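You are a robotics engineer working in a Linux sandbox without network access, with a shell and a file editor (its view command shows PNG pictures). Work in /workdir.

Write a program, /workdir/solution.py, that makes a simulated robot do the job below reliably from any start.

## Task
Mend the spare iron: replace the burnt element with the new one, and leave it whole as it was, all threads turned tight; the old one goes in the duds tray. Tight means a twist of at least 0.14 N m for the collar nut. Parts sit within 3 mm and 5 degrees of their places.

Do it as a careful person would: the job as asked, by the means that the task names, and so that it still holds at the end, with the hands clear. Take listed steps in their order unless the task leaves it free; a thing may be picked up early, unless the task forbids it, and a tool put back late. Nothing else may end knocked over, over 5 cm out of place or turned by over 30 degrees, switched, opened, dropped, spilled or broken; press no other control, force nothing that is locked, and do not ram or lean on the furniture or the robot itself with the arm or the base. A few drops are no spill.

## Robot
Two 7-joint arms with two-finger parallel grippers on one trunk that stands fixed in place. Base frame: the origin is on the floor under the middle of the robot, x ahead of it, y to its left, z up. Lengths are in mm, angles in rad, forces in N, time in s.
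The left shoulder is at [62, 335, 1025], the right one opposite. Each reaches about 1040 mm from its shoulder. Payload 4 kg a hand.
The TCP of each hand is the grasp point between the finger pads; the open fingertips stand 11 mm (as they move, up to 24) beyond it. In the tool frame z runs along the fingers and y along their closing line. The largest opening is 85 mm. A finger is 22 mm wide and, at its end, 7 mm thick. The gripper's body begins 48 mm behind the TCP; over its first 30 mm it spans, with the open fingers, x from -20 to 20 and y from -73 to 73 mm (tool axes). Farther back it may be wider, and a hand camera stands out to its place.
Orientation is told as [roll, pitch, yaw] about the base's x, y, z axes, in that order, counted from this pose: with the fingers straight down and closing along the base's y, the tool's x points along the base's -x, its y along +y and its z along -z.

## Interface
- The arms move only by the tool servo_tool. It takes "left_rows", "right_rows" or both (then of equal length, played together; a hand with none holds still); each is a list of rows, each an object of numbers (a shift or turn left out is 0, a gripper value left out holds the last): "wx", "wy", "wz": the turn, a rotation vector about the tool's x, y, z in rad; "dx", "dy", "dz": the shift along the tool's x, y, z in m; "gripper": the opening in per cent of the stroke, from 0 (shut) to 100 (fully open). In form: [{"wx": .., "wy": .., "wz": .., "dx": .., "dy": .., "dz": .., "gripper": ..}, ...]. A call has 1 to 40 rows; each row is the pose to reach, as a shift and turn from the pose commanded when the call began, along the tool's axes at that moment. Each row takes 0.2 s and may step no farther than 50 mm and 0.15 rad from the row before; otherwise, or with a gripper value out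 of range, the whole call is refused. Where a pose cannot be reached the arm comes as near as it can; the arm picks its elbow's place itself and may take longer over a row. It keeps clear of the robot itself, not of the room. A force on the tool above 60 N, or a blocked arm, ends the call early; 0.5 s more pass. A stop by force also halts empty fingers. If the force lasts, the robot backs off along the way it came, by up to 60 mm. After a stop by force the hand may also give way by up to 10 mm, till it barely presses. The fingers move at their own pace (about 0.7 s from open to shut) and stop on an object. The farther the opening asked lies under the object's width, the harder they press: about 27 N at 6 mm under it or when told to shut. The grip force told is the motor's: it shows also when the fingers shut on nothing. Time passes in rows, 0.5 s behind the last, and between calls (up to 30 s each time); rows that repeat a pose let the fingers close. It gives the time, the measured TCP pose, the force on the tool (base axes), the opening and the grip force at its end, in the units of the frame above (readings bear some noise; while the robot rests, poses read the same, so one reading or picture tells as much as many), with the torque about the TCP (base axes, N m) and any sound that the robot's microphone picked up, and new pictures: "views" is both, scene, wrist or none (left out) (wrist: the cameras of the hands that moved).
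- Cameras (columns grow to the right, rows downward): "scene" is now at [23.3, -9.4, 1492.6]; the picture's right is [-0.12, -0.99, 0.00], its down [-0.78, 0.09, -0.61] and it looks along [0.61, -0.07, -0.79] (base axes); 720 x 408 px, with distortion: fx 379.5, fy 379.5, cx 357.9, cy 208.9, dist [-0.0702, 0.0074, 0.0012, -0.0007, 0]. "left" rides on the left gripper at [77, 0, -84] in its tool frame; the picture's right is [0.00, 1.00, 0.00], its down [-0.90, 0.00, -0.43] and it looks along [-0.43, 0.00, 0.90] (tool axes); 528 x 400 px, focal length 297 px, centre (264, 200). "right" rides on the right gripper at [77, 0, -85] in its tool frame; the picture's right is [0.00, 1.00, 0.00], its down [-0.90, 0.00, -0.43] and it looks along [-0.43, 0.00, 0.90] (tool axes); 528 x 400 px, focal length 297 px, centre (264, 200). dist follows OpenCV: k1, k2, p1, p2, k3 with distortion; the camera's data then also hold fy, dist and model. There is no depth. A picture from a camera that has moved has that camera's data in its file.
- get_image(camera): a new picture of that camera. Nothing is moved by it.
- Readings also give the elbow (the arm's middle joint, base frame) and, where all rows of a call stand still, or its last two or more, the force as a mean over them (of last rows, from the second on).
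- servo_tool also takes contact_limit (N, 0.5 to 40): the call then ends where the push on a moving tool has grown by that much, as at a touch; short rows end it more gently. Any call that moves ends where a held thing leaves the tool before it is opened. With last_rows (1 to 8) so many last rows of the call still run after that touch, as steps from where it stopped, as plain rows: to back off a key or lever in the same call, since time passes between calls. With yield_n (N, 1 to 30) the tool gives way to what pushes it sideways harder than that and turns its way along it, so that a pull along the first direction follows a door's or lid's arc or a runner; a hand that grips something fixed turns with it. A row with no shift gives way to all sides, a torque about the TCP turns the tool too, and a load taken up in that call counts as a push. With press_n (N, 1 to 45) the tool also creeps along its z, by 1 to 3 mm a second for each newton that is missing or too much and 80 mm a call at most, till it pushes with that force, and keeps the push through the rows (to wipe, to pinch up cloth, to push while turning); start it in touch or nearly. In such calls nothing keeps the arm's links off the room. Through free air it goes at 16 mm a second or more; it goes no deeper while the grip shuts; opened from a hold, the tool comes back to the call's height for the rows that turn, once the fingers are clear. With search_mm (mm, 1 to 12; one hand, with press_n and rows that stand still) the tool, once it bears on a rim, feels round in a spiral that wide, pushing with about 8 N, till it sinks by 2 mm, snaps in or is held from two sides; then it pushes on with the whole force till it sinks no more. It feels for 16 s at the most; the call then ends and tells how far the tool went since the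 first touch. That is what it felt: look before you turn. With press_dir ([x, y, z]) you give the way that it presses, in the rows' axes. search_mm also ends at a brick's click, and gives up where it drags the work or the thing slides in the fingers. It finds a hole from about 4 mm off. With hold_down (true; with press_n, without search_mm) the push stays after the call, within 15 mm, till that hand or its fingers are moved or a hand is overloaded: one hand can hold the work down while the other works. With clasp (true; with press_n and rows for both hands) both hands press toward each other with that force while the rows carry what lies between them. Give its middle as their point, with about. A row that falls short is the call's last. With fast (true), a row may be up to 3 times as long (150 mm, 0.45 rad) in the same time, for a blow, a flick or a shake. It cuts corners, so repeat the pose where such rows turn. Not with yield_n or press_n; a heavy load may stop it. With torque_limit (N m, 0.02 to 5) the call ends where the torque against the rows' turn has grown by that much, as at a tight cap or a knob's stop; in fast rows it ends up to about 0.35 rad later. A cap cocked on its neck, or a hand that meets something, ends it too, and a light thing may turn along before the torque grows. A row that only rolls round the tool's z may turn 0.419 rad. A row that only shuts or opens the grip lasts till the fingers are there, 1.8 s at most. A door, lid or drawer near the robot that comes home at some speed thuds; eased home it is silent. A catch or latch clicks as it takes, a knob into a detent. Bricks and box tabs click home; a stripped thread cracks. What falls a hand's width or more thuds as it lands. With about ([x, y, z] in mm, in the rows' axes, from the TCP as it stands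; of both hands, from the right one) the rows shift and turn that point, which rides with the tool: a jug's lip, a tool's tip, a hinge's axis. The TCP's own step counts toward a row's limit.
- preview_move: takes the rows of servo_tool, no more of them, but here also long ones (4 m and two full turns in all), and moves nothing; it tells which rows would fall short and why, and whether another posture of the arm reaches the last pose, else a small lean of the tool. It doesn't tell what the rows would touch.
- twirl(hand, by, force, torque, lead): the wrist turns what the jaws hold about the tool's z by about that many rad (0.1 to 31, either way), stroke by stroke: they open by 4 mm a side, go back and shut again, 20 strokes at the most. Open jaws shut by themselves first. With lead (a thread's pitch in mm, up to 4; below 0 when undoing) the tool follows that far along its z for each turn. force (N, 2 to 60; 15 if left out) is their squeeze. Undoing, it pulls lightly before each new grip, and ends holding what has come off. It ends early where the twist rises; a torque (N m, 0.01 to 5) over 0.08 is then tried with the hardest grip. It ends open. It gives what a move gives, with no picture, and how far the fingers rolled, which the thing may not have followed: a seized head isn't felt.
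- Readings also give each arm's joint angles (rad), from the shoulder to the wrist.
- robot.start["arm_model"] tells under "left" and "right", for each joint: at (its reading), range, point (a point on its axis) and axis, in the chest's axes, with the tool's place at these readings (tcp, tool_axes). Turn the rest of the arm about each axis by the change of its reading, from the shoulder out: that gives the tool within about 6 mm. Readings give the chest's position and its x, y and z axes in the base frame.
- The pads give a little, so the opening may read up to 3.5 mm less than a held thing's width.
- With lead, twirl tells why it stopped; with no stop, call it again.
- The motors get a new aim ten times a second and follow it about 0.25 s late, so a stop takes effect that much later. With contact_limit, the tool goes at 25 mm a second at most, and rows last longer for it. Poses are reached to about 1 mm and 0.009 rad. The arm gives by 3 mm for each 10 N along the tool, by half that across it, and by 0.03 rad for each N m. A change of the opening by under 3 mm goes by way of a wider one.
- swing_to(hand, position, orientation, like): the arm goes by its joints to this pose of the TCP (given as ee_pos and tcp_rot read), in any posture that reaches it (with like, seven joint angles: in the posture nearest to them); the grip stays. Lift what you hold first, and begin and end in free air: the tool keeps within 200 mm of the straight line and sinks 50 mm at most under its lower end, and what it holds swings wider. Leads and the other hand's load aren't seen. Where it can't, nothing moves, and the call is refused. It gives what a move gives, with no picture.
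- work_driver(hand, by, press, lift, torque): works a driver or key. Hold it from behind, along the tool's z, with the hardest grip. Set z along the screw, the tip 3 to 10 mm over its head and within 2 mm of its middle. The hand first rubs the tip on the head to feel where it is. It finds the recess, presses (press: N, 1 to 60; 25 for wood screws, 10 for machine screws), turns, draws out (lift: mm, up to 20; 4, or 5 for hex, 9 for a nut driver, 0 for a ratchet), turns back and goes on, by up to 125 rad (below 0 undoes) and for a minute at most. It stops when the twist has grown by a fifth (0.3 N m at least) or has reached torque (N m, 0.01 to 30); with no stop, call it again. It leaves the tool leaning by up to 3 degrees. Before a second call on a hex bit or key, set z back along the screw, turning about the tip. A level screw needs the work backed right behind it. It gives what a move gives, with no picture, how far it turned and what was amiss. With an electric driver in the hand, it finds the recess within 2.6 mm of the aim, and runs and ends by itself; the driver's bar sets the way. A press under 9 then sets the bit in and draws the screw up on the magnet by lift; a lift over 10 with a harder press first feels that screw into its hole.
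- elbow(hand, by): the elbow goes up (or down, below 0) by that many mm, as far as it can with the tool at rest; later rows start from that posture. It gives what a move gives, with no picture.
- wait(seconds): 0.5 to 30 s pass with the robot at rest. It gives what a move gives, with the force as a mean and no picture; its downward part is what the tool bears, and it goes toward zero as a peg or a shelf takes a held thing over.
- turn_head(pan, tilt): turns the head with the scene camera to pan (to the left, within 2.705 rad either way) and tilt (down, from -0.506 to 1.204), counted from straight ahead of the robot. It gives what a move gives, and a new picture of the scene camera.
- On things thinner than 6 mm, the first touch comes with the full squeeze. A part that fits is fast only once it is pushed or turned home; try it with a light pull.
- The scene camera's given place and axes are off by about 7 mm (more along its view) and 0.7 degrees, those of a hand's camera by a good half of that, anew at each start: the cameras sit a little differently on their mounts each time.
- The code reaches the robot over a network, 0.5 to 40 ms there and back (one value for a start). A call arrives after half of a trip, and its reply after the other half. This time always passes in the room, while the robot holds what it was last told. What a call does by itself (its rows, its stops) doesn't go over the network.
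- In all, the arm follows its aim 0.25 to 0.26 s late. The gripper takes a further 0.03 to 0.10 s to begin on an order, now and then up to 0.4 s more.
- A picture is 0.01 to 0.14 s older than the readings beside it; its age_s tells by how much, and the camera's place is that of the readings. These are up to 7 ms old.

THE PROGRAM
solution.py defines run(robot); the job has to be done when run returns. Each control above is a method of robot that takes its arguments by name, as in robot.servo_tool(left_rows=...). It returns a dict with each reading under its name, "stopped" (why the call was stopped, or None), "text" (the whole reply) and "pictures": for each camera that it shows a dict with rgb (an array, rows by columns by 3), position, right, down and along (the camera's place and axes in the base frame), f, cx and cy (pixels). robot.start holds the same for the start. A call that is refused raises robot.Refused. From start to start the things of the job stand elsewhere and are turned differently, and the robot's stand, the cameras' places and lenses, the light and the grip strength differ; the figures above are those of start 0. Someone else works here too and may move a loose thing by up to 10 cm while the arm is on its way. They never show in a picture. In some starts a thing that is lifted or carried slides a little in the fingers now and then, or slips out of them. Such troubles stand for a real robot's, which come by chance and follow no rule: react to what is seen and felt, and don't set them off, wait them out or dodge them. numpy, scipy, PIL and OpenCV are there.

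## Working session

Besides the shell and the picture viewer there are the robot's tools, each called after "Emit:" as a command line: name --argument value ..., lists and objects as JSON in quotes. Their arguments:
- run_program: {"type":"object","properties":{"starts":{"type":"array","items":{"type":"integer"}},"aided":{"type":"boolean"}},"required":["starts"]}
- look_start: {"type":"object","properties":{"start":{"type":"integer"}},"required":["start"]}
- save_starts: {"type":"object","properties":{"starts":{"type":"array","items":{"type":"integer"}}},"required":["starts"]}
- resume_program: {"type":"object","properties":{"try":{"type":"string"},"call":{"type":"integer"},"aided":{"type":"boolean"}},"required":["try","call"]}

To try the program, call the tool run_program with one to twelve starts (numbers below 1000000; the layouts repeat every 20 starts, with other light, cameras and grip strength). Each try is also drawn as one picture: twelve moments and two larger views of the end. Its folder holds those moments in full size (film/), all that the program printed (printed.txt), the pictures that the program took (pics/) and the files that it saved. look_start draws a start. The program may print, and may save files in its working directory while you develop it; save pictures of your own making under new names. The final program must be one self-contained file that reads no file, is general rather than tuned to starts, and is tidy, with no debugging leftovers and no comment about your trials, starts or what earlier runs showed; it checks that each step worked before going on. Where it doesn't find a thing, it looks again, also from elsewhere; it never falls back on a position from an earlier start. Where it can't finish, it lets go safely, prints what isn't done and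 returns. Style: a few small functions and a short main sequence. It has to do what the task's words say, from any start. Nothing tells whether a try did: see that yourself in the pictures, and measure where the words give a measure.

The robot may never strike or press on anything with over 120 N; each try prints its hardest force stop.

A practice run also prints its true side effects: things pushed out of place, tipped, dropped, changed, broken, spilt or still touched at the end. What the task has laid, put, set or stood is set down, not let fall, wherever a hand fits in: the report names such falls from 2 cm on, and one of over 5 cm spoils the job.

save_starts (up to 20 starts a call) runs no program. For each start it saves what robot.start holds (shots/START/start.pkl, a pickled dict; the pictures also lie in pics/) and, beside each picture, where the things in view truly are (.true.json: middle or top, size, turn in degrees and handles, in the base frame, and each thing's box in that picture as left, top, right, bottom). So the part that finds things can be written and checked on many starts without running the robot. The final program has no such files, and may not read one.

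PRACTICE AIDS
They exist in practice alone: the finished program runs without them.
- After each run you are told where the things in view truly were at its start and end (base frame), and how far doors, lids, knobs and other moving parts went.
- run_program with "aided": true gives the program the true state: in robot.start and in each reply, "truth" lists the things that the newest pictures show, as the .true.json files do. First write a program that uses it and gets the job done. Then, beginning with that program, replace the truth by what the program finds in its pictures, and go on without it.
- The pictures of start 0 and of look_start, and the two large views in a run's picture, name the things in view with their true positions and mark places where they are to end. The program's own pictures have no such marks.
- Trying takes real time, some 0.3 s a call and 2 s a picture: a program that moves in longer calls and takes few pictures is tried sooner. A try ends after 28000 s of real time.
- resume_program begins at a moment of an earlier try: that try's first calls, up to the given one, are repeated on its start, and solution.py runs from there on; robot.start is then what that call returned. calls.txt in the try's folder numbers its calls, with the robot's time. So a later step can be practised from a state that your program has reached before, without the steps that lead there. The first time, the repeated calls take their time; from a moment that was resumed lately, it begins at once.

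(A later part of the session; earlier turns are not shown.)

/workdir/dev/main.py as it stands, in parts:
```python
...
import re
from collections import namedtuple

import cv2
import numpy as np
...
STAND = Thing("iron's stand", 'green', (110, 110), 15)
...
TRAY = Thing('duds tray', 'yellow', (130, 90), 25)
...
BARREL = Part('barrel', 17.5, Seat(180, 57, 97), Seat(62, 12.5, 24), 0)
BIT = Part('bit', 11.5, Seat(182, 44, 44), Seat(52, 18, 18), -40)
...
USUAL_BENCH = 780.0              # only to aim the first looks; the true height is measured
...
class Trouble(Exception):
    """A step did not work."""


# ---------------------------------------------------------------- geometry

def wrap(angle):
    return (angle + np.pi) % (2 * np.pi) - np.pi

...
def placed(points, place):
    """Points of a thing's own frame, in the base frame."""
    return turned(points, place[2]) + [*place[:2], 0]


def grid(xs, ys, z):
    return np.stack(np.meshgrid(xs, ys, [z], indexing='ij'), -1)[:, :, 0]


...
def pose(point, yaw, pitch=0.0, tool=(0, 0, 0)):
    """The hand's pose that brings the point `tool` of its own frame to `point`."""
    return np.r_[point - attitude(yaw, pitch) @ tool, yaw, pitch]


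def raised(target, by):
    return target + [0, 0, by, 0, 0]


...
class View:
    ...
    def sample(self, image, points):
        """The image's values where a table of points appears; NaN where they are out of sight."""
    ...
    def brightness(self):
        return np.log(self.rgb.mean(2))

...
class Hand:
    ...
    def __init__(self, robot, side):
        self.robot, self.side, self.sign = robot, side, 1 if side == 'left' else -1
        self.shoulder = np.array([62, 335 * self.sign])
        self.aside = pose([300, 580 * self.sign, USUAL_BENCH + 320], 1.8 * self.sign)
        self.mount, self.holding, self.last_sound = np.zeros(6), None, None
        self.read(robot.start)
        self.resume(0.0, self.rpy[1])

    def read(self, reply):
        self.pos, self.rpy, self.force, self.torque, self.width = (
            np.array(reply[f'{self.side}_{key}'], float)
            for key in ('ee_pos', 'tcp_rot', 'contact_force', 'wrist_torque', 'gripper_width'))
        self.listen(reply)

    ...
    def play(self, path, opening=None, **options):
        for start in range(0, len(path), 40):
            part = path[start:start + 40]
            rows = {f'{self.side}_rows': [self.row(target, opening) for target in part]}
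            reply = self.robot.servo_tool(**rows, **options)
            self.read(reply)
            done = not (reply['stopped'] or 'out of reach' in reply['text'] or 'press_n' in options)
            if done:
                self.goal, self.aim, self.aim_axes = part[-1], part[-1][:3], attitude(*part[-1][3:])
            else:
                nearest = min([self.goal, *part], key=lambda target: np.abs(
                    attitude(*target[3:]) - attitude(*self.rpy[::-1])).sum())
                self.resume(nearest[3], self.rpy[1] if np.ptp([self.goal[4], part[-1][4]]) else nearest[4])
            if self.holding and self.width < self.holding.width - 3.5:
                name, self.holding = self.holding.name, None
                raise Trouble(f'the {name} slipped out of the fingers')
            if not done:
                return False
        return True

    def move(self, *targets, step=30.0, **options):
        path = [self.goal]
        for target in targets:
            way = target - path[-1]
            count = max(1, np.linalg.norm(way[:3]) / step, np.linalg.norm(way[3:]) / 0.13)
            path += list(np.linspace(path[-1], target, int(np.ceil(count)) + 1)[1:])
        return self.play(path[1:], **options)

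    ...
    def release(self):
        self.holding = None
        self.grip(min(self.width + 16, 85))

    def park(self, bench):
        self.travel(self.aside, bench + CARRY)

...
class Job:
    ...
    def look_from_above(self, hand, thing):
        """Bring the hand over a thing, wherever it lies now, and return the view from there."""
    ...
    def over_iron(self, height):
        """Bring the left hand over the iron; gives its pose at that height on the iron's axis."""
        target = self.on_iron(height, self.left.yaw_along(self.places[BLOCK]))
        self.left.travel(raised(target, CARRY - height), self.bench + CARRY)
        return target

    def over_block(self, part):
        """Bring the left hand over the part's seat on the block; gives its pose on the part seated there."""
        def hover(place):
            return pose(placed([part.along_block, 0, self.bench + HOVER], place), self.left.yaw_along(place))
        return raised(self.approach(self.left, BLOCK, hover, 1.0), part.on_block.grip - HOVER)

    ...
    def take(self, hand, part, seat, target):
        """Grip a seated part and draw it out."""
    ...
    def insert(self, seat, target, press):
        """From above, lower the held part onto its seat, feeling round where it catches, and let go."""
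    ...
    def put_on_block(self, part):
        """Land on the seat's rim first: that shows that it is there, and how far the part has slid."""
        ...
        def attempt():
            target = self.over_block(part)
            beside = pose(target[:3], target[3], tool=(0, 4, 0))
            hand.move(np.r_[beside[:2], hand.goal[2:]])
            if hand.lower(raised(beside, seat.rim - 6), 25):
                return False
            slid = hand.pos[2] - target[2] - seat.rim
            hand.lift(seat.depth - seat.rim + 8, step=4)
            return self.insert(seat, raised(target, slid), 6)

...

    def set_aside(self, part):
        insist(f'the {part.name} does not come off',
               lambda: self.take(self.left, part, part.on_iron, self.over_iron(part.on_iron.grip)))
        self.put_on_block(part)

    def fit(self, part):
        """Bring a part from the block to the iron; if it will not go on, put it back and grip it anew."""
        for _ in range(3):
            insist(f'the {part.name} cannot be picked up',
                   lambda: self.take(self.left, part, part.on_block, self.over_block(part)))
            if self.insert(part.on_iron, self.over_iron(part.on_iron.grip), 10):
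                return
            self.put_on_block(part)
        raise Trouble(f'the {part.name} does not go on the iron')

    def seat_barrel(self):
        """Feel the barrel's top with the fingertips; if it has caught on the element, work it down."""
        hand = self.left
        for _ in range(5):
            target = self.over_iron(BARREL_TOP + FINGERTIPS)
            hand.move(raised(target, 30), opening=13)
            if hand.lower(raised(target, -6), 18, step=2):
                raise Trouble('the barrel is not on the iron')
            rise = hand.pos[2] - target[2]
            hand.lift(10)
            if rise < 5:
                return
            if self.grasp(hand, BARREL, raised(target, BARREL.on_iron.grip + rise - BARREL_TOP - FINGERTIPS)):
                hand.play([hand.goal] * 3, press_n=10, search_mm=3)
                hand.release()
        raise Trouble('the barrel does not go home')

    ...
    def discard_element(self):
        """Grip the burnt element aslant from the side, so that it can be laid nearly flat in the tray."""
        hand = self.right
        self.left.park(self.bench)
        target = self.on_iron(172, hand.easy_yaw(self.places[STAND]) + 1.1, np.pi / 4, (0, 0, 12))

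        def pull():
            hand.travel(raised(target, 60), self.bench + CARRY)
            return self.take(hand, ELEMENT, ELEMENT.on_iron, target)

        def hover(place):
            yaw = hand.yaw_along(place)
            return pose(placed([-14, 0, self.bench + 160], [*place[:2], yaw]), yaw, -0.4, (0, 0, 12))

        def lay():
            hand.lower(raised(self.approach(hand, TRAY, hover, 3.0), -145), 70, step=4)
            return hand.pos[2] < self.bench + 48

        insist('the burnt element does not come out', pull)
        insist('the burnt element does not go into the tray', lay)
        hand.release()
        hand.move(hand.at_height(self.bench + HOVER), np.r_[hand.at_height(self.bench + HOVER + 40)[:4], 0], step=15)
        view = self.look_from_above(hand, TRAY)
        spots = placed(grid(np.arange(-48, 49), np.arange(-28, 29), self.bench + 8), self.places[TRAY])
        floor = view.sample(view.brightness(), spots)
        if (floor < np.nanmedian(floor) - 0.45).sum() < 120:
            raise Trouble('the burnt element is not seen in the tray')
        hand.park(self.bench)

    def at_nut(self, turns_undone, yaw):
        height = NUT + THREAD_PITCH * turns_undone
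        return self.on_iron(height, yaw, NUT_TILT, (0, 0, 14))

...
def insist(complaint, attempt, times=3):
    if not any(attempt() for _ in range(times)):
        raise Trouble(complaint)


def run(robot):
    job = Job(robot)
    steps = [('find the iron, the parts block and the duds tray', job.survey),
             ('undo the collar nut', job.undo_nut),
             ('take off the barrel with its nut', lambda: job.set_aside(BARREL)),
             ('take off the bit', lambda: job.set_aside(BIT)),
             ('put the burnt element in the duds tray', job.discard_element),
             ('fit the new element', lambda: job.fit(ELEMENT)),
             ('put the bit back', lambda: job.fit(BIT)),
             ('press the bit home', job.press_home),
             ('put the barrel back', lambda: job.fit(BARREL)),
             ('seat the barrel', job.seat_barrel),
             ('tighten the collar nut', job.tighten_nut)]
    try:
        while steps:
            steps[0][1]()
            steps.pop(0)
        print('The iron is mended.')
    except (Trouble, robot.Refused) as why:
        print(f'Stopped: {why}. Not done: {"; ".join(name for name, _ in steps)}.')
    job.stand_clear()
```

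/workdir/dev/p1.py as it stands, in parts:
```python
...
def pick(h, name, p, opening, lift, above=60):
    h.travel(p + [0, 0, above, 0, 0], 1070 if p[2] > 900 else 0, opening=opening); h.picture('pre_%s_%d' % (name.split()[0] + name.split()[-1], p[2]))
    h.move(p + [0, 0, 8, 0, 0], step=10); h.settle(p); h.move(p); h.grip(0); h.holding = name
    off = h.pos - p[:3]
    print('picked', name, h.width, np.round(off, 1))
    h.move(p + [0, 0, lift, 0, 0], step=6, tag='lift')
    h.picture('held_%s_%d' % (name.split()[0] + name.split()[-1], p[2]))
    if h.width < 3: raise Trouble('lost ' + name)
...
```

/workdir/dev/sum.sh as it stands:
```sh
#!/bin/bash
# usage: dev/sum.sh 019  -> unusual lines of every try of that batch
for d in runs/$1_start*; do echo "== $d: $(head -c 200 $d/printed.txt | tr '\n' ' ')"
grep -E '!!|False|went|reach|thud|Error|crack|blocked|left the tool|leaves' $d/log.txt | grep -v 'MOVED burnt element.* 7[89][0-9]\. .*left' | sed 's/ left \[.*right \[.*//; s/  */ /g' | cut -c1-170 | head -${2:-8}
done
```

View /workdir/runs/026_start46/film.png

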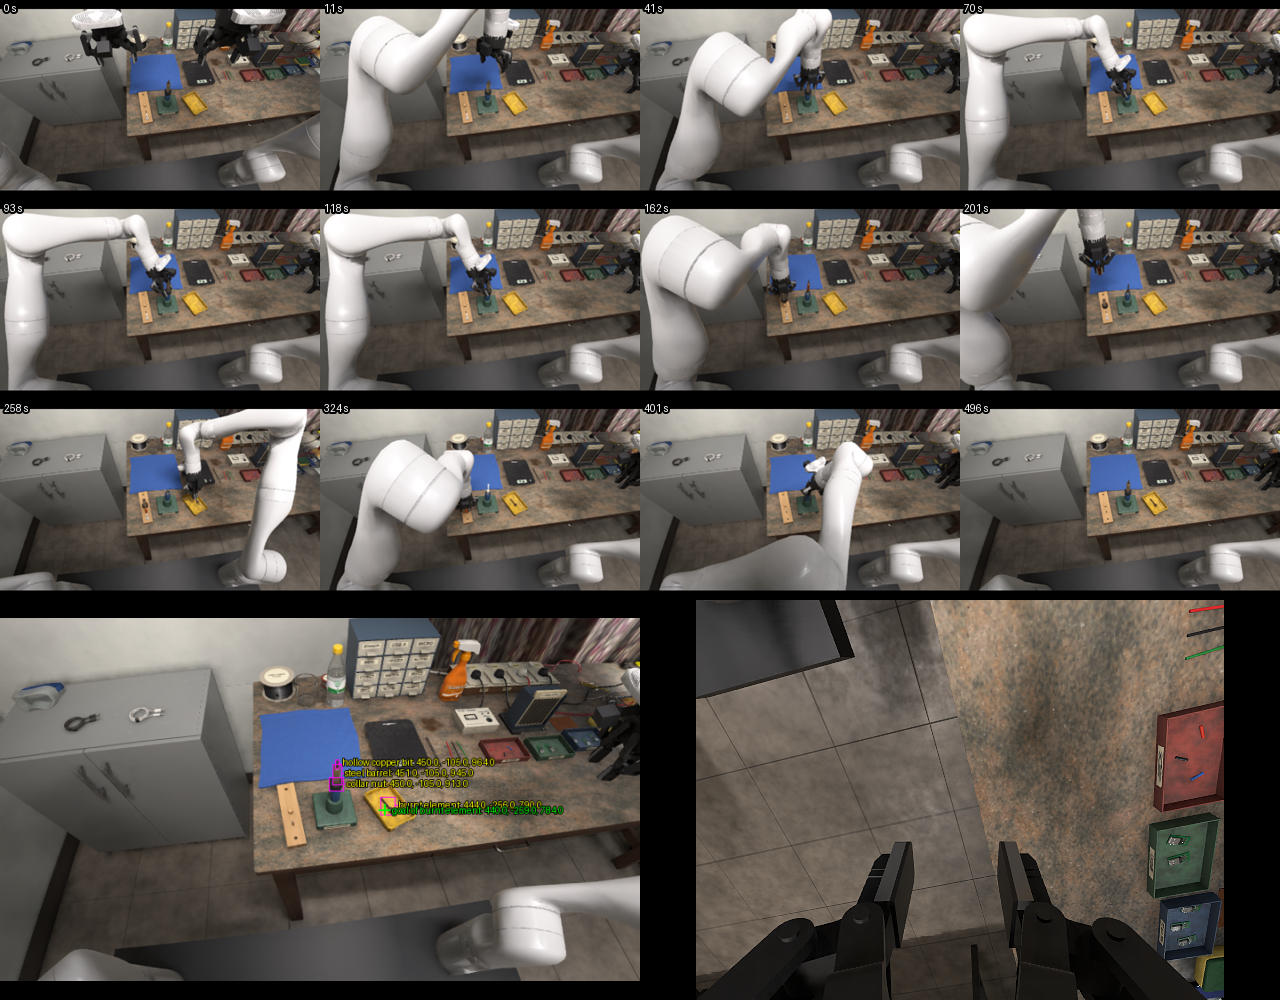

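Emit:
run_program --starts '[61,62,63,64,65,66,67,68,69,70]' --aided true

```text
start 61: the program ran to its end; ended at 503 s after 289 calls; force stops 0; side effects: none; picture: runs/027_start61/film.png
truly, at the start (base frame, mm): hollow copper bit middle [450.0, -5.0, 964.0], turned -90.0 degrees; steel barrel middle [450.0, -5.0, 945.0], turned -90.0 degrees; new element middle [345.0, 93.0, 819.0], turned -85.0 degrees; collar nut middle [450.0, -5.0, 913.0], turned -90.0 degrees; duds top [456.0, -151.0, 784.0], turned -96.0 degrees; duds tray middle [456.0, -151.0, 792.0], turned -96.0 degrees; spare iron stand middle [450.0, -5.0, 847.0], turned -90.0 degrees; iron parts block middle [424.0, 101.0, 797.0], turned -85.0 degrees; parts scale tare button middle [586.0, -300.0, 799.0], slid to -0.0 (shut 0.0, open 2.0); parts scale middle [672.0, -245.0, 789.0], turned -90.0 degrees; flux brush middle [634.0, -364.0, 784.0], turned 3.0 degrees; solid-core lead middle [630.0, -420.0, 782.0], turned -6.0 degrees
truly, at the end (base frame, mm): hollow copper bit middle [450.0, -5.0, 964.0], turned -91.0 degrees; steel barrel middle [450.0, -5.0, 945.0], turned -92.0 degrees; collar nut middle [450.0, -5.0, 913.0], turned -44.0 degrees; burnt element middle [463.0, -154.0, 790.0], turned 60.0 degrees; duds top [456.0, -151.0, 784.0], turned -96.0 degrees; scrap tray middle [605.0, -600.0, 791.0], turned -90.0 degrees
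truly, parts that move: parts scale tare button slides from 0 (shut) to 2 (open) mm: -0 at the start, -0 to -0 on the way, -0 at the end
The iron is mended.

start 62: the program ran to its end; ended at 533 s after 310 calls; force stops 0; side effects: none; picture: runs/027_start62/film.png
truly, at the start (base frame, mm): hollow copper bit middle [500.0, -5.0, 964.0], turned -90.0 degrees; steel barrel middle [500.0, -5.0, 945.0], turned -90.0 degrees; new element middle [414.0, 156.0, 819.0], turned -94.0 degrees; collar nut middle [500.0, -5.0, 913.0], turned -90.0 degrees; duds top [493.0, -152.0, 784.0], turned -64.0 degrees; iron parts block middle [494.0, 150.0, 797.0], turned -94.0 degrees; spare iron stand middle [500.0, -5.0, 847.0], turned -90.0 degrees; duds tray middle [493.0, -152.0, 792.0], turned -64.0 degrees; parts scale tare button middle [636.0, -300.0, 799.0], slid to -0.0 (shut 0.0, open 2.0)
truly, at the end (base frame, mm): steel barrel middle [499.0, -5.0, 945.0], turned -91.0 degrees; collar nut middle [500.0, -5.0, 913.0], turned -62.0 degrees; burnt element middle [503.0, -147.0, 790.0], turned 85.0 degrees; duds top [493.0, -152.0, 784.0], turned -64.0 degrees
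truly, parts that move: parts scale tare button slides from 0 (shut) to 2 (open) mm: -0 at the start, -0 to -0 on the way, -0 at the end; left table drawer slides from 0 (shut) to 320 (open) mm: 0 at the start, 0 to 0 on the way, 0 at the end
The iron is mended.

start 63: the program ran to its end; ended at 496 s after 282 calls; force stops 0; side effects: none; picture: runs/027_start63/film.png
truly, at the start (base frame, mm): hollow copper bit middle [400.0, -105.0, 964.0], turned -90.0 degrees; steel barrel middle [400.0, -105.0, 945.0], turned -90.0 degrees; new element middle [300.0, 40.0, 819.0], turned -81.0 degrees; collar nut middle [400.0, -105.0, 913.0], turned -90.0 degrees; duds top [408.0, -260.0, 784.0], turned -77.0 degrees; iron parts block middle [379.0, 53.0, 797.0], turned -81.0 degrees; spare iron stand middle [400.0, -105.0, 847.0], turned -90.0 degrees; bench rag middle [673.0, -66.0, 783.0], its own corners [[507.0, 103.0, 784.0], [505.0, -220.0, 783.0], [828.0, -229.0, 784.0], [830.0, 95.0, 783.0]], 100% lying open; lid middle [870.0, -185.0, 990.0], turned -90.0 degrees; duds tray middle [408.0, -260.0, 792.0], turned -77.0 degrees
truly, at the end (base frame, mm): hollow copper bit middle [400.0, -105.0, 964.0], turned -91.0 degrees; steel barrel middle [400.0, -105.0, 945.0], turned -92.0 degrees; collar nut middle [400.0, -105.0, 913.0], turned -48.0 degrees; burnt element middle [411.0, -266.0, 790.0], turned 62.0 degrees; duds top [408.0, -260.0, 784.0], turned -77.0 degrees; parts scale tare button middle [536.0, -400.0, 799.0], slid to -0.0 (shut 0.0, open 2.0); scrap tray middle [555.0, -700.0, 791.0], turned -90.0 degrees; solid-core lead middle [580.0, -564.0, 782.0], turned 4.0 degrees; solid-core lead middle [580.0, -542.0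, 782.0], turned -1.0 degrees; solid-core lead middle [580.0, -520.0, 782.0], turned -6.0 degrees; flux brush middle [584.0, -464.0, 784.0], turned 3.0 degrees
truly, parts that move: parts scale tare button slides from 0 (shut) to 2 (open) mm: -0 at the start, -0 to -0 on the way, -0 at the end
The iron is mended.

start 64: the program ran to its end; ended at 503 s after 283 calls; force stops 0; side effects: none; picture: runs/027_start64/film.png
truly, at the start (base frame, mm): hollow copper bit middle [500.0, 45.0, 964.0], turned -90.0 degrees; steel barrel middle [500.0, 45.0, 945.0], turned -90.0 degrees; new element middle [419.0, 214.0, 819.0], turned -99.0 degrees; collar nut middle [500.0, 45.0, 913.0], turned -90.0 degrees; duds top [498.0, -129.0, 784.0], turned -123.0 degrees; duds tray middle [498.0, -129.0, 792.0], turned -123.0 degrees; spare iron stand middle [500.0, 45.0, 847.0], turned -90.0 degrees; parts scale tare button middle [636.0, -250.0, 799.0], slid to -0.0 (shut 0.0, open 2.0); parts scale middle [722.0, -195.0, 789.0], turned -90.0 degrees; iron parts block middle [498.0, 202.0, 797.0], turned -99.0 degrees; flux brush middle [684.0, -314.0, 784.0], turned 3.0 degrees
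truly, at the end (base frame, mm): hollow copper bit middle [500.0, 45.0, 964.0], turned -89.0 degrees; steel barrel middle [500.0, 45.0, 945.0], turned -90.0 degrees; collar nut middle [500.0, 45.0, 913.0], turned -49.0 degrees; burnt element middle [503.0, -135.0, 790.0], turned 34.0 degrees; duds top [498.0, -129.0, 784.0], turned -123.0 degrees
truly, parts that move: parts scale tare button slides from 0 (shut) to 2 (open) mm: -0 at the start, -0 to -0 on the way, -0 at the end
The iron is mended.

start 65: the program ran to its end; ended at 507 s after 290 calls; force stops 0; side effects: none; picture: runs/027_start65/film.png
truly, at the start (base frame, mm): hollow copper bit middle [500.0, -55.0, 964.0], turned -90.0 degrees; steel barrel middle [500.0, -55.0, 945.0], turned -90.0 degrees; new element middle [414.0, 63.0, 819.0], turned -93.0 degrees; collar nut middle [500.0, -55.0, 913.0], turned -90.0 degrees; duds top [492.0, -204.0, 784.0], turned -114.0 degrees; iron parts block middle [494.0, 59.0, 797.0], turned -93.0 degrees; spare iron stand middle [500.0, -55.0, 847.0], turned -90.0 degrees; duds tray middle [492.0, -204.0, 792.0], turned -114.0 degrees
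truly, at the end (base frame, mm): hollow copper bit middle [500.0, -55.0, 964.0], turned -89.0 degrees; steel barrel middle [500.0, -55.0, 945.0], turned -90.0 degrees; collar nut middle [500.0, -55.0, 913.0], turned -46.0 degrees; burnt element middle [503.0, -210.0, 790.0], turned 36.0 degrees; duds top [492.0, -204.0, 784.0], turned -114.0 degrees
truly, parts that move: parts scale tare button slides from 0 (shut) to 2 (open) mm: -0 at the start, -0 to -0 on the way, -0 at the end
The iron is mended.

start 66: the program ran to its end; ended at 493 s after 283 calls; force stops 0; side effects: none; picture: runs/027_start66/film.png
truly, at the start (base frame, mm): hollow copper bit middle [450.0, -105.0, 964.0], turned -90.0 degrees; steel barrel middle [450.0, -105.0, 945.0], turned -90.0 degrees; new element middle [375.0, 10.0, 819.0], turned -85.0 degrees; collar nut middle [450.0, -105.0, 913.0], turned -90.0 degrees; duds top [440.0, -259.0, 784.0], turned -70.0 degrees; duds tray middle [440.0, -259.0, 792.0], turned -70.0 degrees; spare iron stand middle [450.0, -105.0, 847.0], turned -90.0 degrees; iron parts block middle [455.0, 16.0, 797.0], turned -85.0 degrees; parts scale tare button middle [586.0, -400.0, 799.0], slid to -0.0 (shut 0.0, open 2.0)
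truly, at the end (base frame, mm): steel barrel middle [449.0, -105.0, 945.0], turned -91.0 degrees; collar nut middle [450.0, -105.0, 913.0], turned -49.0 degrees; burnt element middle [447.0, -254.0, 790.0], turned 78.0 degrees; duds top [440.0, -259.0, 784.0], turned -70.0 degrees
truly, parts that move: parts scale tare button slides from 0 (shut) to 2 (open) mm: -0 at the start, -0 to -0 on the way, -0 at the end; left table drawer slides from 0 (shut) to 320 (open) mm: 0 at the start, 0 to 0 on the way, 0 at the end
The iron is mended.

start 67: the program ran to its end; ended at 536 s after 305 calls; force stops 0; side effects: none; picture: runs/027_start67/film.png
truly, at the start (base frame, mm): steel barrel middle [500.0, -5.0, 945.0], turned -90.0 degrees; new element middle [399.0, 121.0, 819.0], turned -76.0 degrees; collar nut middle [500.0, -5.0, 913.0], turned -90.0 degrees; duds top [492.0, -143.0, 784.0], turned -76.0 degrees; duds tray middle [492.0, -143.0, 792.0], turned -76.0 degrees
truly, at the end (base frame, mm): steel barrel middle [499.0, -5.0, 945.0], turned -92.0 degrees; collar nut middle [500.0, -5.0, 913.0], turned -47.0 degrees; burnt element middle [501.0, -143.0, 790.0], turned 74.0 degrees; duds top [493.0, -142.0, 784.0], turned -76.0 degrees
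truly, parts that move: parts scale tare button slides from 0 (shut) to 2 (open) mm: -0 at the start, -0 to -0 on the way, -0 at the end; left table drawer slides from 0 (shut) to 320 (open) mm: 0 at the start, 0 to 0 on the way, 0 at the end
The iron is mended.

start 68: the program ran to its end; ended at 496 s after 286 calls; force stops 0; side effects: none; picture: runs/027_start68/film.png
truly, at the start (base frame, mm): hollow copper bit middle [550.0, 45.0, 964.0], turned -90.0 degrees; steel barrel middle [550.0, 45.0, 945.0], turned -90.0 degrees; new element middle [449.0, 160.0, 819.0], turned -92.0 degrees; collar nut middle [550.0, 45.0, 913.0], turned -90.0 degrees; duds top [503.0, -118.0, 784.0], turned -108.0 degrees; duds tray middle [503.0, -118.0, 792.0], turned -108.0 degrees; spare iron stand middle [550.0, 45.0, 847.0], turned -90.0 degrees; iron parts block middle [529.0, 156.0, 797.0], turned -92.0 degrees
truly, at the end (base frame, mm): steel barrel middle [550.0, 45.0, 945.0], turned -91.0 degrees; collar nut middle [550.0, 45.0, 913.0], turned -50.0 degrees; burnt element middle [516.0, -123.0, 790.0], turned 39.0 degrees; duds top [503.0, -117.0, 784.0], turned -109.0 degrees
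truly, parts that move: parts scale tare button slides from 0 (shut) to 2 (open) mm: -0 at the start, -0 to -0 on the way, -0 at the end; left table drawer slides from 0 (shut) to 320 (open) mm: 0 at the start, 0 to 0 on the way, 0 at the end
The iron is mended.

start 69: the program ran to its end; ended at 539 s after 291 calls; force stops 0; side effects: none; picture: runs/027_start69/film.png
truly, at the start (base frame, mm): hollow copper bit middle [500.0, -5.0, 964.0], turned -90.0 degrees; steel barrel middle [500.0, -5.0, 945.0], turned -90.0 degrees; new element middle [401.0, 148.0, 819.0], turned -99.0 degrees; collar nut middle [500.0, -5.0, 913.0], turned -90.0 degrees; duds top [478.0, -162.0, 784.0], turned -114.0 degrees; iron parts block middle [480.0, 136.0, 797.0], turned -99.0 degrees; spare iron stand middle [500.0, -5.0, 847.0], turned -90.0 degrees; duds tray middle [478.0, -162.0, 792.0], turned -114.0 degrees; parts scale tare button middle [636.0, -300.0, 799.0], slid to -0.0 (shut 0.0, open 2.0)
truly, at the end (base frame, mm): hollow copper bit middle [500.0, -5.0, 964.0], turned -89.0 degrees; steel barrel middle [499.0, -5.0, 945.0], turned -87.0 degrees; collar nut middle [500.0, -5.0, 913.0], turned -48.0 degrees; burnt element middle [484.0, -165.0, 790.0], turned 34.0 degrees; duds top [478.0, -162.0, 784.0], turned -114.0 degrees
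truly, parts that move: parts scale tare button slides from 0 (shut) to 2 (open) mm: -0 at the start, -0 to -0 on the way, -0 at the end
The iron is mended.

start 70: the program ran to its end; ended at 507 s after 286 calls; force stops 0; side effects: none; picture: runs/027_start70/film.png
truly, at the start (base frame, mm): hollow copper bit middle [450.0, -105.0, 964.0], turned -90.0 degrees; steel barrel middle [450.0, -105.0, 945.0], turned -90.0 degrees; new element middle [362.0, 63.0, 819.0], turned -91.0 degrees; collar nut middle [450.0, -105.0, 913.0], turned -90.0 degrees; duds top [415.0, -273.0, 784.0], turned -91.0 degrees; iron parts block middle [442.0, 61.0, 797.0], turned -91.0 degrees; spare iron stand middle [450.0, -105.0, 847.0], turned -90.0 degrees; duds tray middle [415.0, -273.0, 792.0], turned -91.0 degrees
truly, at the end (base frame, mm): hollow copper bit middle [450.0, -105.0, 964.0], turned -89.0 degrees; steel barrel middle [449.0, -105.0, 945.0], turned -90.0 degrees; collar nut middle [450.0, -105.0, 913.0], turned -47.0 degrees; burnt element middle [416.0, -274.0, 790.0], turned 60.0 degrees; duds top [415.0, -273.0, 784.0], turned -91.0 degrees
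truly, parts that move: parts scale tare button slides from 0 (shut) to 2 (open) mm: -0 at the start, -0 to -0 on the way, -0 at the end; left table drawer slides from 0 (shut) to 320 (open) mm: 0 at the start, 0 to 0 on the way, 0 at the end
The iron is mended.
```

```bash
cd /workdir; cp dev/main.py dev/main_v3.py; dev/sum.sh 027 12; grep -h JOINTS runs/027*/log.txt | cut -d' ' -f3- | sort | cut -c1-120
```

```text
== runs/027_start61: The iron is mended. 
== runs/027_start62: The iron is mended. 
== runs/027_start63: The iron is mended. 
== runs/027_start64: The iron is mended. 
== runs/027_start65: The iron is mended. 
== runs/027_start66: The iron is mended. 
== runs/027_start67: The iron is mended. 
[173] t=298.5 l [ 455.7 51.3 1075.8] w 6.3 28.5 left hand out of reach, approached as far as the arm can: row 12 (row 12: joint 1 at its end (1 is at the shoulder); short
[174] t=299.4 l [ 457. 50.8 1079.6] w 6.3 28.6 left hand out of reach, approached as far as the arm can: row 2 (row 2: joint 1 at its end (1 is at the shoulder); short by
[175] !! SWING clock: 307.9
== runs/027_start68: The iron is mended. 
== runs/027_start69: The iron is mended. 
[122] t=240.8 l [440. 141.5 830.7] w 11.8 43.4 went: [-0.3, -0.1, 0.0]
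[175] t=332.5 l [499. -4.9 955.8] w 6.5 42.2 went: [-0.9, 0.4, -8.7] | heard: snap | sank
== runs/027_start70: The iron is mended. 
left [-0.56 -0.4  -0.71  0.66 -0.59  0.54 -1.36] [1.61 0.96 1.51 1.97 0.4  1.8  2.47]
left [-0.56 -0.56 -0.64  0.72 -0.68  0.53 -1.31] [1.62 0.98 1.34 1.82 0.54 1.9  2.5 ]
left [-0.61 -0.25 -0.55  0.72 -0.72  0.55 -1.42] [1.53 1.04 1.68 1.83 0.25 1.83 2.53]
left [-0.8  -0.5  -0.86  1.1  -0.57  0.42 -1.49] [1.64 0.87 1.41 2.08 0.49 1.63 2.74]
left [-0.9   0.07 -0.73  1.06 -0.71  0.43 -1.29] [1.56 1.13 1.54 2.07 0.01 1.74 2.57]
left [-0.91 -0.78 -0.76  0.84 -0.71  0.5  -1.5 ] [3.06 1.12 2.21 2.   0.8  1.85 2.64]
left [-0.99  0.09 -0.83  0.84 -0.59  0.48 -1.43] [1.55 1.06 1.38 2.   0.19 1.71 2.52]
left [-1.   -0.69 -0.98  0.82 -0.58  0.5  -1.49] [1.65 0.93 1.24 2.06 0.65 1.73 2.52]
left [-1.02  0.08 -0.79  0.83 -0.66  0.54 -1.38] [1.41 1.12 1.44 1.89 0.07 1.72 2.56]
left [-1.17  0.08 -0.95  0.9  -0.46  0.44 -1.56] [1.53 0.99 1.24 2.03 0.33 1.67 2.49]
right [ 0.61 -0.85  0.84  1.56 -0.58  0.71 -0.04] [2.31 0.87 1.84 1.94 0.5  1.6  1.62]
right [ 0.64 -0.71  0.74  1.55 -0.46  0.72  0.15] [2.29 0.84 1.92 2.05 0.37 1.53 1.86]
right [ 1.18 -0.94  1.36  1.43  0.05  0.72 -0.37] [ 2.89 -0.28  2.35  1.94  0.61  1.63  1.52]
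right [-0.1   0.08  0.35  1.24 -1.06  1.18 -0.46] [ 0.85  0.94  0.87  1.72 -0.06  1.68  2.24]
right [-0.14  0.08  0.15  1.08 -0.97  1.22 -0.5 ] [ 0.96  1.01  1.02  1.63 -0.05  1.75  2.26]
right [-0.18  0.08  0.14  1.04 -0.98  1.16 -0.01] [ 0.81  0.98  1.    1.62 -0.05  1.75  2.26]
right [-0.57  0.07 -0.32  1.23 -0.71  1.01 -0.9 ] [ 0.68  0.87  0.73  1.63 -0.02  1.55  2.22]
right [-0.85  0.08 -0.58  1.26 -0.61  0.9  -0.57] [0.42 0.86 0.47 1.72 0.01 1.56 2.2 ]
right [-1.12  0.08 -0.76  1.27 -0.4   0.86 -0.84] [0.35 0.85 0.35 1.61 0.04 1.51 2.18]
right [-1.78  0.09 -1.21  0.99 -0.08  0.81 -0.19] [ 0.21  1.01 -0.19  1.6   0.36  1.76  2.13]
```

```bash
cd /workdir && grep -v '   fit' runs/027_start67/log.txt | cut -c1-260 | sed -n '25,60p'; echo; grep -v '   fit' runs/027_start69/log.txt | cut -c1-200 | sed -n '6,75p'; cat runs/027_start67/calls.txt | sed -n '150,185p' | cut -c1-150
```

```text
[129] put_on_block bit -> None
[137] t=243.1 r [501.5 -13.8 958.6] w 6.3 28.8 heard: snap
[138] t=244.6 r [502.8 -14.7 974.1] w 6.3 28.4 heard: pop
[139] take element -> True 27.8 6.3
[143]    held burnt element [-8.84  0.03 21.84  0.  ]
[148] approach duds tray -> [ 510.53 -140.17  950.66   -2.9    -0.4 ]
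[151] t=265.1 r [ 510.4 -140.5  815.9] w 6.3 28.9 r12 (right hand): touch
[152] !! MOVED burnt element [ 494. -144.  799.   68.] -> [ 501. -143.  790.   95.] left [ 300.2  580.7 1099.2] right [ 509.9 -139.3  815.8]
[157] discard_element -> None
[163] approach parts block -> [397.02 122.3  909.61   3.38   0.  ]
[171]    held new element [ 0.58  0.2  13.7   0.  ]
[172] take element -> True 6.3 22.2
[173] t=298.5 l [ 455.7   51.3 1075.8] w 6.3 28.5 left hand out of reach, approached as far as the arm can: row 12 (row 12: joint 1 at its end (1 is at the shoulder); short by 19.0 mm and 0.0 rad)
[174] t=299.4 l [ 457.    50.8 1079.6] w 6.3 28.6 left hand out of reach, approached as far as the arm can: row 2 (row 2: joint 1 at its end (1 is at the shoulder); short by 23.0 mm and 0.0 rad)
[175] !! SWING clock: 307.9
left_ee_pos: [300.2, 579.7, 1099.8]
left_tcp_rot: [-0.002, 0.003, 1.803]
left_contact_f
[184] t=325.9 l [499.6  -5.3 950.5] w 6.3 28.8 heard: snap | r3 touch
[185] t=328.1 l [499.4  -5.1 950.5] w 6.3 28.1 r7 touch
[187] insert -> True snap
[193] approach parts block -> [436.03 132.47 909.61   3.38   0.  ]
[201]    held hollow copper bit [ 1.14 -0.04 -1.2   0.  ]
[202] take bit -> True 11.6 22.2
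[209] t=358.6 l [500.1  -5.1 996.2] w 11.6 29.5 heard: pop
[213] t=363.6 l [500.5  -4.9 962.8] w 11.6 29.4 r3 touch
[214] t=365.9 l [500.   -4.8 962.6] w 11.6 30.2 r7 touch
[216] insert -> True pop
[221] t=376.1 l [500.8  -5.  952.5] w 49.3 0.1 r11 touch
[222] t=378.2 l [501.   -4.8 952.5] w 49.3 0.0 heard: snap
[223] t=379.8 l [500.3  -4.1 965.9] w 49.3 0.0 heard: pop
[223] touch_tip -> 1000.5
[228] t=387.7 l [501.4  -4.3 952.9] w 49.3 0.2 heard: snap | r8 touch
[230] touch_tip -> 1000.7
[236] approach parts block -> [474.34 142.27 909.61   3.37   0.  ]
[243]    held steel barrel [ 0.93  0.24 13.4   0.  ]

[29] touch_tip -> 1000.9
[29] measure_iron -> True [499.83  -5.21   0.  ] 779.9 [-1.4  -3.76  5.59  0.18  0.39 -0.39]
[32] survey -> None [480.   135.    -0.17] [ 479.   -157.     -0.42]
[64] undo_nut -> None
[73] t=157.6 l [498.6  -6.3 972.3] w 17.8 43.8 heard: pop
[73]    held steel barrel [-0.67 -0.19 12.3   0.  ]
[74] take barrel -> True 17.8 85.3
[80] approach parts block -> [479.34 135.52 909.9    2.99   0.  ]
[84] t=174.3 l [480.7 139.4 851. ] w 17.8 43.6 r7 touch
[92] t=182.9 l [479.6 135.6 839. ] w 17.8 44.3 r3 touch
[93] t=184.4 l [479.7 135.5 839. ] w 17.8 43.8 r5 touch
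[95] insert -> True pop
[95] put_on_block barrel -> None
[104]    held hollow copper bit [-1.65 -0.24 -3.1   0.  ]
[105] take bit -> True 11.8 85.3
[111] approach parts block -> [439.43 141.69 909.9    2.99   0.  ]
[115] t=217.1 l [440.4 144.7 848.9] w 11.8 44.4 r8 touch
[121] t=222.2 l [439.6 141.6 848.7] w 11.8 44.3 r3 touch
[122] t=240.8 l [440.  141.5 830.7] w 11.8 43.4 went: [-0.3, -0.1, 0.0]
[123] t=241.7 l [439.1 142.  830.8] w 11.8 43.8 r2 touch
[124] t=243.0 l [439.1 142.  830.8] w 11.8 43.9 r4 touch
[126] insert -> True pop
[126] put_on_block bit -> None
[134] t=263.8 r [501.5 -14.4 961.7] w 6.3 42.7 heard: snap
[135] t=265.3 r [500.7 -12.6 975.7] w 6.3 43.1 heard: pop
[136] take element -> True 27.8 6.3
[140]    held burnt element [-11.22   0.16  24.24   0.  ]
[142] approach duds tray -> [ 496.39 -170.03  950.96   -3.57   -0.4 ]
[145] t=284.7 r [ 495.2 -170.3  817.5] w 6.3 43.1 r12 (right hand): touch
[146] !! MOVED burnt element [ 478. -162.  799.   68.] -> [ 484. -165.  790.   95.] left [ 299.9  580.  1099.8] right [ 495.2 -170.3  817.5]
[151] discard_element -> None
[157] approach parts block -> [398.5  147.72 909.9    2.98   0.  ]
[165]    held new element [ 0.65 -0.17 18.9   0.  ]
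[166] take element -> True 6.5 21.9
[174] t=329.9 l [499.6  -4.9 964.2] w 6.5 42.5 r4 touch
[175] t=332.5 l [499.   -4.9 955.8] w 6.5 42.2 went: [-0.9, 0.4, -8.7] | heard: snap | sank
[176] t=333.4 l [499.   -4.9 955.8] w 6.5 41.9 r2 touch
[177] t=335.6 l [499.   -4.8 955.8] w 6.5 42.2 r7 touch
[179] insert -> True snap
[185] approach parts block -> [438.13 140.69 909.9    2.99   0.  ]
[193]    held hollow copper bit [ 0.18 -0.13  0.1   0.  ]
[194] take bit -> True 11.4 21.9
[201] t=367.4 l [500.   -5.  998.4] w 11.4 44.2 heard: pop
[204] t=371.4 l [500.7  -5.9 971. ] w 11.4 44.0 r4 touch
[207] insert -> True pop
[212] t=383.9 l [499.5  -5.8 952.7] w 49.6 0.1 heard: snap | r10 touch
[214] touch_tip -> 1000.7
[220] approach parts block -> [477.77 134.13 909.9    2.99   0.  ]
[227]    held steel barrel [ 0.46 -0.41 12.5   0.  ]
[228] take barrel -> True 17.3 21.9
[242] t=423.5 l [499.4  -5.2 957. ] w 17.3 43.7 r4 touch
[243] t=425.4 l [499.4  -4.8 957. ] w 17.3 43.8 r7 touch
[245] insert -> True snap
[249] t=435.0 l [ 500.1   -5.5 1000.1] w 13.3 0.1 r8 touch
[250] seat_barrel -> None
[279] t=521.2 l [497.2   1.1 924.8] w 31.9 25.7 r16 the torque grew by the amount asked
[280]    twist [-0.03  0.21  0.21] [ 1.1 -2.7 -0.2]
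[281]    twist [0.04 0.25 0.2 ] [-0.1 -0.6 -0.3]
[282]    twist [-0.06  0.31  0.19] [0.9 0.1 0.8]
[283]    twist [0.   0.21 0.36] [-0.1 -0.7  0. ]
[284]    twist [-0.03 -0.02  0.48] [-0.6 -0.7  0.7]
[284] cinch -> True
[287] run_nut_down -> True
[291] JOINTS left [-1.17  0.08 -0.95  0.9  -0.46  0.44 -1.56] [1.53 0.99 1.24 2.03 0.33 1.67 2.49]
[291] JOINTS right [-1.12  0.08 -0.76  1.27 -0.4   0.86 -0.84] [0.35 0.85 0.35 1.61 0.04 1.51 2.18]
150 262.2 s servo_tool
151 265.1 s servo_tool
152 266.3 s servo_tool
153 269.2 s servo_tool
154 271.1 s servo_tool
155 271.8 s servo_tool
156 271.8 s get_image
157 276.4 s servo_tool
158 280.7 s servo_tool
159 281.4 s servo_tool
160 281.4 s get_image
161 284.1 s servo_tool
162 284.9 s servo_tool
163 284.9 s get_image
164 285.6 s servo_tool
165 287.5 s servo_tool
166 289.4 s servo_tool
167 290.1 s servo_tool
168 290.8 s servo_tool
169 291.5 s servo_tool
170 292.6 s servo_tool
171 294.2 s servo_tool
172 295.1 s servo_tool
173 298.5 s servo_tool
174 299.4 s servo_tool
175 307.9 s swing_to
176 314.4 s servo_tool
177 316.7 s servo_tool
178 319.0 s servo_tool
179 321.3 s servo_tool
180 322.1 s servo_tool
181 322.8 s servo_tool
182 323.5 s servo_tool
183 324.8 s servo_tool
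184 325.9 s servo_tool
185 328.1 s servo_tool
```

View /workdir/runs/027_start67/film.png

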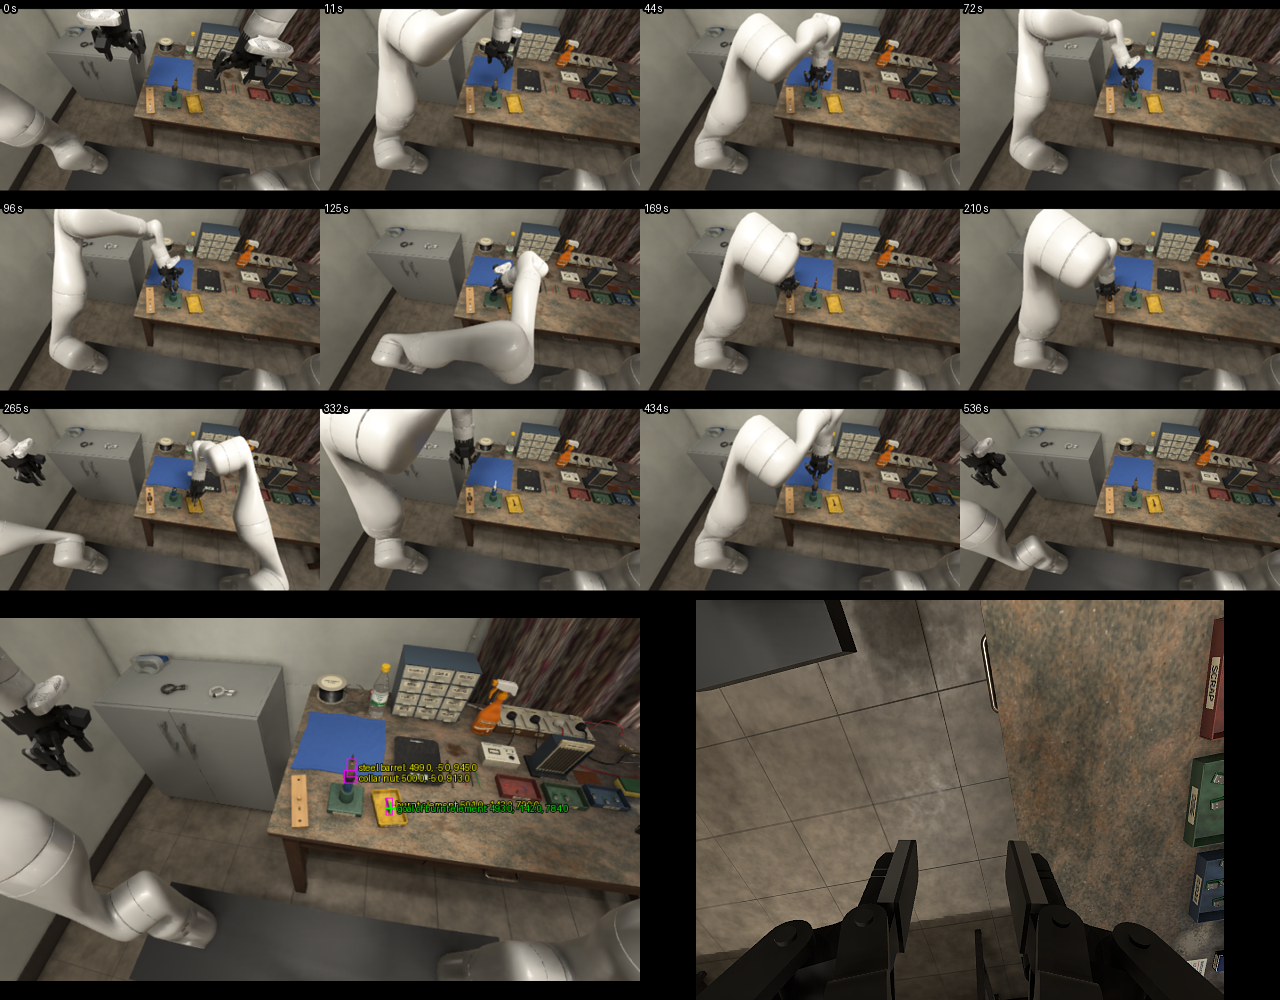

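```bash
cd /workdir && python - <<'E'
import pickle, numpy as np
S=pickle.load(open('shots/0/start.pkl','rb'))
print(S['arm_model']['left'])
print([k for k in S])
E
ls runs/027_start67 | grep -v pkl
```

```text
{'at': [0.41486, 0.03683, -0.12531, 1.38003, 0.00454, 1.72508, 2.60229], 'range': [[-3.05433, 3.05433], [-2.19911, 2.19911], [-3.05433, 3.05433], [0.03491, 2.53073], [-3.05433, 3.05433], [-2.04204, 2.04204], [-3.05433, 3.05433]], 'point': [[60.0, 330.0, -128.4], [62.2, 334.9, 0.0], [71.8, 337.6, 210.2], [75.6, 329.0, 420.5], [249.1, 217.8, 452.6], [338.8, 163.9, 468.8], [338.7, 163.7, 301.4]], 'axis': [[0.0, 0.0, -1.0], [0.4031, 0.9152, 0.0], [0.0337, -0.0148, 0.9993], [0.5142, 0.8577, -0.0046], [0.8478, -0.5075, 0.1537], [0.5136, 0.858, -0.0001], [0.0, -0.0001, -1.0]], 'slides': [False, False, False, False, False, False, False], 'tcp': [338.7, 163.7, 159.3], 'tool_axes': [[-1.0, 0.0001, 0.0], [0.0001, 1.0, -0.0001], [0.0, -0.0001, -1.0]]}
['stopped', 'text', 'clock', 'left_ee_pos', 'left_tcp_rot', 'left_contact_force', 'left_wrist_torque', 'left_gripper_width', 'left_gripper_force', 'left_joint angles', 'left_elbow', 'right_ee_pos', 'right_tcp_rot', 'right_contact_force', 'right_wrist_torque', 'right_gripper_width', 'right_gripper_force', 'right_joint angles', 'right_elbow', 'chest position', 'chest axes', 'head pan, tilt', 'pictures', 'arm_model']
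calls.txt
film
film.png
log.txt
pics
printed.txt
solution.py
```

```bash
cd /workdir && grep -h -iE 'left the|leaves|no longer|slip|lost' runs/*/log.txt | cut -c1-260 | head -5; sed -n 398,425p dev/main.py; cat dev/x3.py | head -30
```

```text
[232] t=432.5 l [ 443.5 -107.8 1038.2] w 0.0 stopped in row 14 (left hand): the held thing left the tool
                return view
        raise Trouble(f'the {thing.name} cannot be made out')

    def approach(self, hand, thing, hover, slack):
        """Go to the pose hover(place) over a loose thing, and make sure that it has stayed there."""
        outline = rectangle(thing.size, self.bench + thing.top)
        ends = np.abs(outline[:, 3]) > 0.5
        for _ in range(4):
            view = self.look_from_above(hand, thing)
            place, on_edge = fit_outline([view], View.warmth, outline, self.places[thing], slack)
            if on_edge[ends].sum() < 12 or on_edge[~ends].sum() < 50:
                self.look_round(thing)
                continue
            self.places[thing] = place
            hand.travel(hover(place), self.bench + HOVER)
            again, on_edge = fit_outline([hand.view()], View.warmth, outline[~ends], place, slack)
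            if on_edge.sum() > 40 and np.linalg.norm(again[:2] - place[:2]) < 2.5 * slack:
                return hover(place)
        raise Trouble(f'the {thing.name} cannot be placed exactly')

    def survey(self):
        for thing in (STAND, BLOCK, TRAY):
            self.look_round(thing)
        self.right.park(self.bench)
        if not any(self.measure_iron(skew) for skew in (0.0, 0.2, -0.2)):
            raise Trouble("the iron's axis cannot be made out")
        view = self.look_from_above(self.left, BLOCK)
        top = self.bench + BLOCK.top

def _run(robot):
    job = Job(robot); hand = job.right
    robot.start = dict(robot.start); robot.start['right_joint angles'] = [0.546, 0.072, -0.01, 1.253, 0.0, 1.817, 2.587]
    hand.resume(-3.0, 0.0)
    hand.park(780)
    print(hand.pos, hand.rpy, _Q['right'][-1])
    hand.travel(pose([440, -259, 1080], -2.8), 1080)
    print(hand.pos, hand.rpy, _Q['right'][-1])
    hand.park(780)
```

```bash
cd /workdir && python - <<'E'
s=open('dev/main.py').read()
def rep(a,b):
    global s
    assert s.count(a)==1,(s.count(a),a)
    s=s.replace(a,b)
rep('''from collections import namedtuple
''','''from collections import namedtuple
from contextlib import suppress
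''')
rep('''    """A step did not work."""

''','''    """A step did not work."""


class Slip(Trouble):
    """The held part has left the fingers."""

''')
rep("pose([300, 580 * self.sign, USUAL_BENCH + 320], 1.8 * self.sign)","pose([450, 560 * self.sign, USUAL_BENCH + 320], 1.8 * self.sign)")
rep('''            if self.holding and self.width < self.holding.width - 3.5:
                name, self.holding = self.holding.name, None
                raise Trouble(f'the {name} slipped out of the fingers')
''','''            if self.holding and (self.width < self.holding.width - 3.5 or 'left the tool' in reply['text']):
                name, self.holding = self.holding.name, None
                raise Slip(f'the {name} slipped out of the fingers')
''')
rep("raised(beside, seat.rim - 6), 25)","raised(beside, seat.rim - 12), 25)")
a=s.index("    def set_aside(self, part):"); b=s.index("    def seat_barrel(self):")
s=s[:a]+'''    def pick(self, part, from_iron):
        if from_iron:
            return self.take(self.left, part, part.on_iron, self.over_iron(part.on_iron.grip))
        return self.take(self.left, part, part.on_block, self.over_block(part))

    def transfer(self, part, to_iron):
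        """Bring a part from the block to the iron, or the other way.

        One that will not go on the iron is put back and gripped anew. One that slips out is
        sought on the seat that the hand is over.
        """
        on_iron = not to_iron
        for _ in range(4):
            try:
                insist(f'the {part.name} cannot be picked up', lambda: self.pick(part, on_iron))
                if to_iron and self.insert(part.on_iron, self.over_iron(part.on_iron.grip), 10):
                    return
                self.put_on_block(part)
                on_iron = False
                if not to_iron:
                    return
            except Slip as why:
                print(f'Trying again: {why}.')
                on_iron = np.hypot(*(self.left.pos[:2] - self.places[STAND][:2])) < 40
        raise Trouble(f'the {part.name} does not go on its seat')

'''+s[b:]
rep('''        for _ in range(4):
            if self.left.last_sound != 'snap':''','''        for _ in range(6):
            if self.left.last_sound != 'snap':''')
a=s.index("        insist('the burnt element does not come out', pull)"); b=s.index("    def at_nut(self")
s=s[:a]+'''        for _ in range(3):
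            with suppress(Slip):
                insist('the burnt element cannot be picked up', pull)
                insist('the burnt element does not go into the tray', lay)
            hand.release()
            hand.move(raised(hand.goal, 95), np.r_[raised(hand.goal, 135)[:4], 0], step=15)
            if self.dud_in_tray():
                return hand.park(self.bench)
        raise Trouble('the burnt element is not seen in the tray')

    def dud_in_tray(self):
        view = self.look_from_above(self.right, TRAY)
        spots = placed(grid(np.arange(-48, 49), np.arange(-28, 29), self.bench + 8), self.places[TRAY])
        floor = view.sample(view.brightness(), spots)
        return (floor < np.nanmedian(floor) - 0.45).sum() >= 120

'''+s[b:]
rep("job.set_aside(BARREL)","job.transfer(BARREL, to_iron=False)")
rep("job.set_aside(BIT)","job.transfer(BIT, to_iron=False)")
for p in ('ELEMENT','BIT','BARREL'): rep(f"job.fit({p})",f"job.transfer({p}, to_iron=True)")
open('dev/main.py','w').write(s)
E
cat dev/main.py dev/dbg.py > solution.py && python -m pyflakes dev/main.py; awk 'length>120' dev/main.py
```

```text
            place, on_edge = fit_outline(views, View.brightness, rings, seek_rings(views, rings, self.places[STAND], 30))
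python3.13: No module named pyflakes
```

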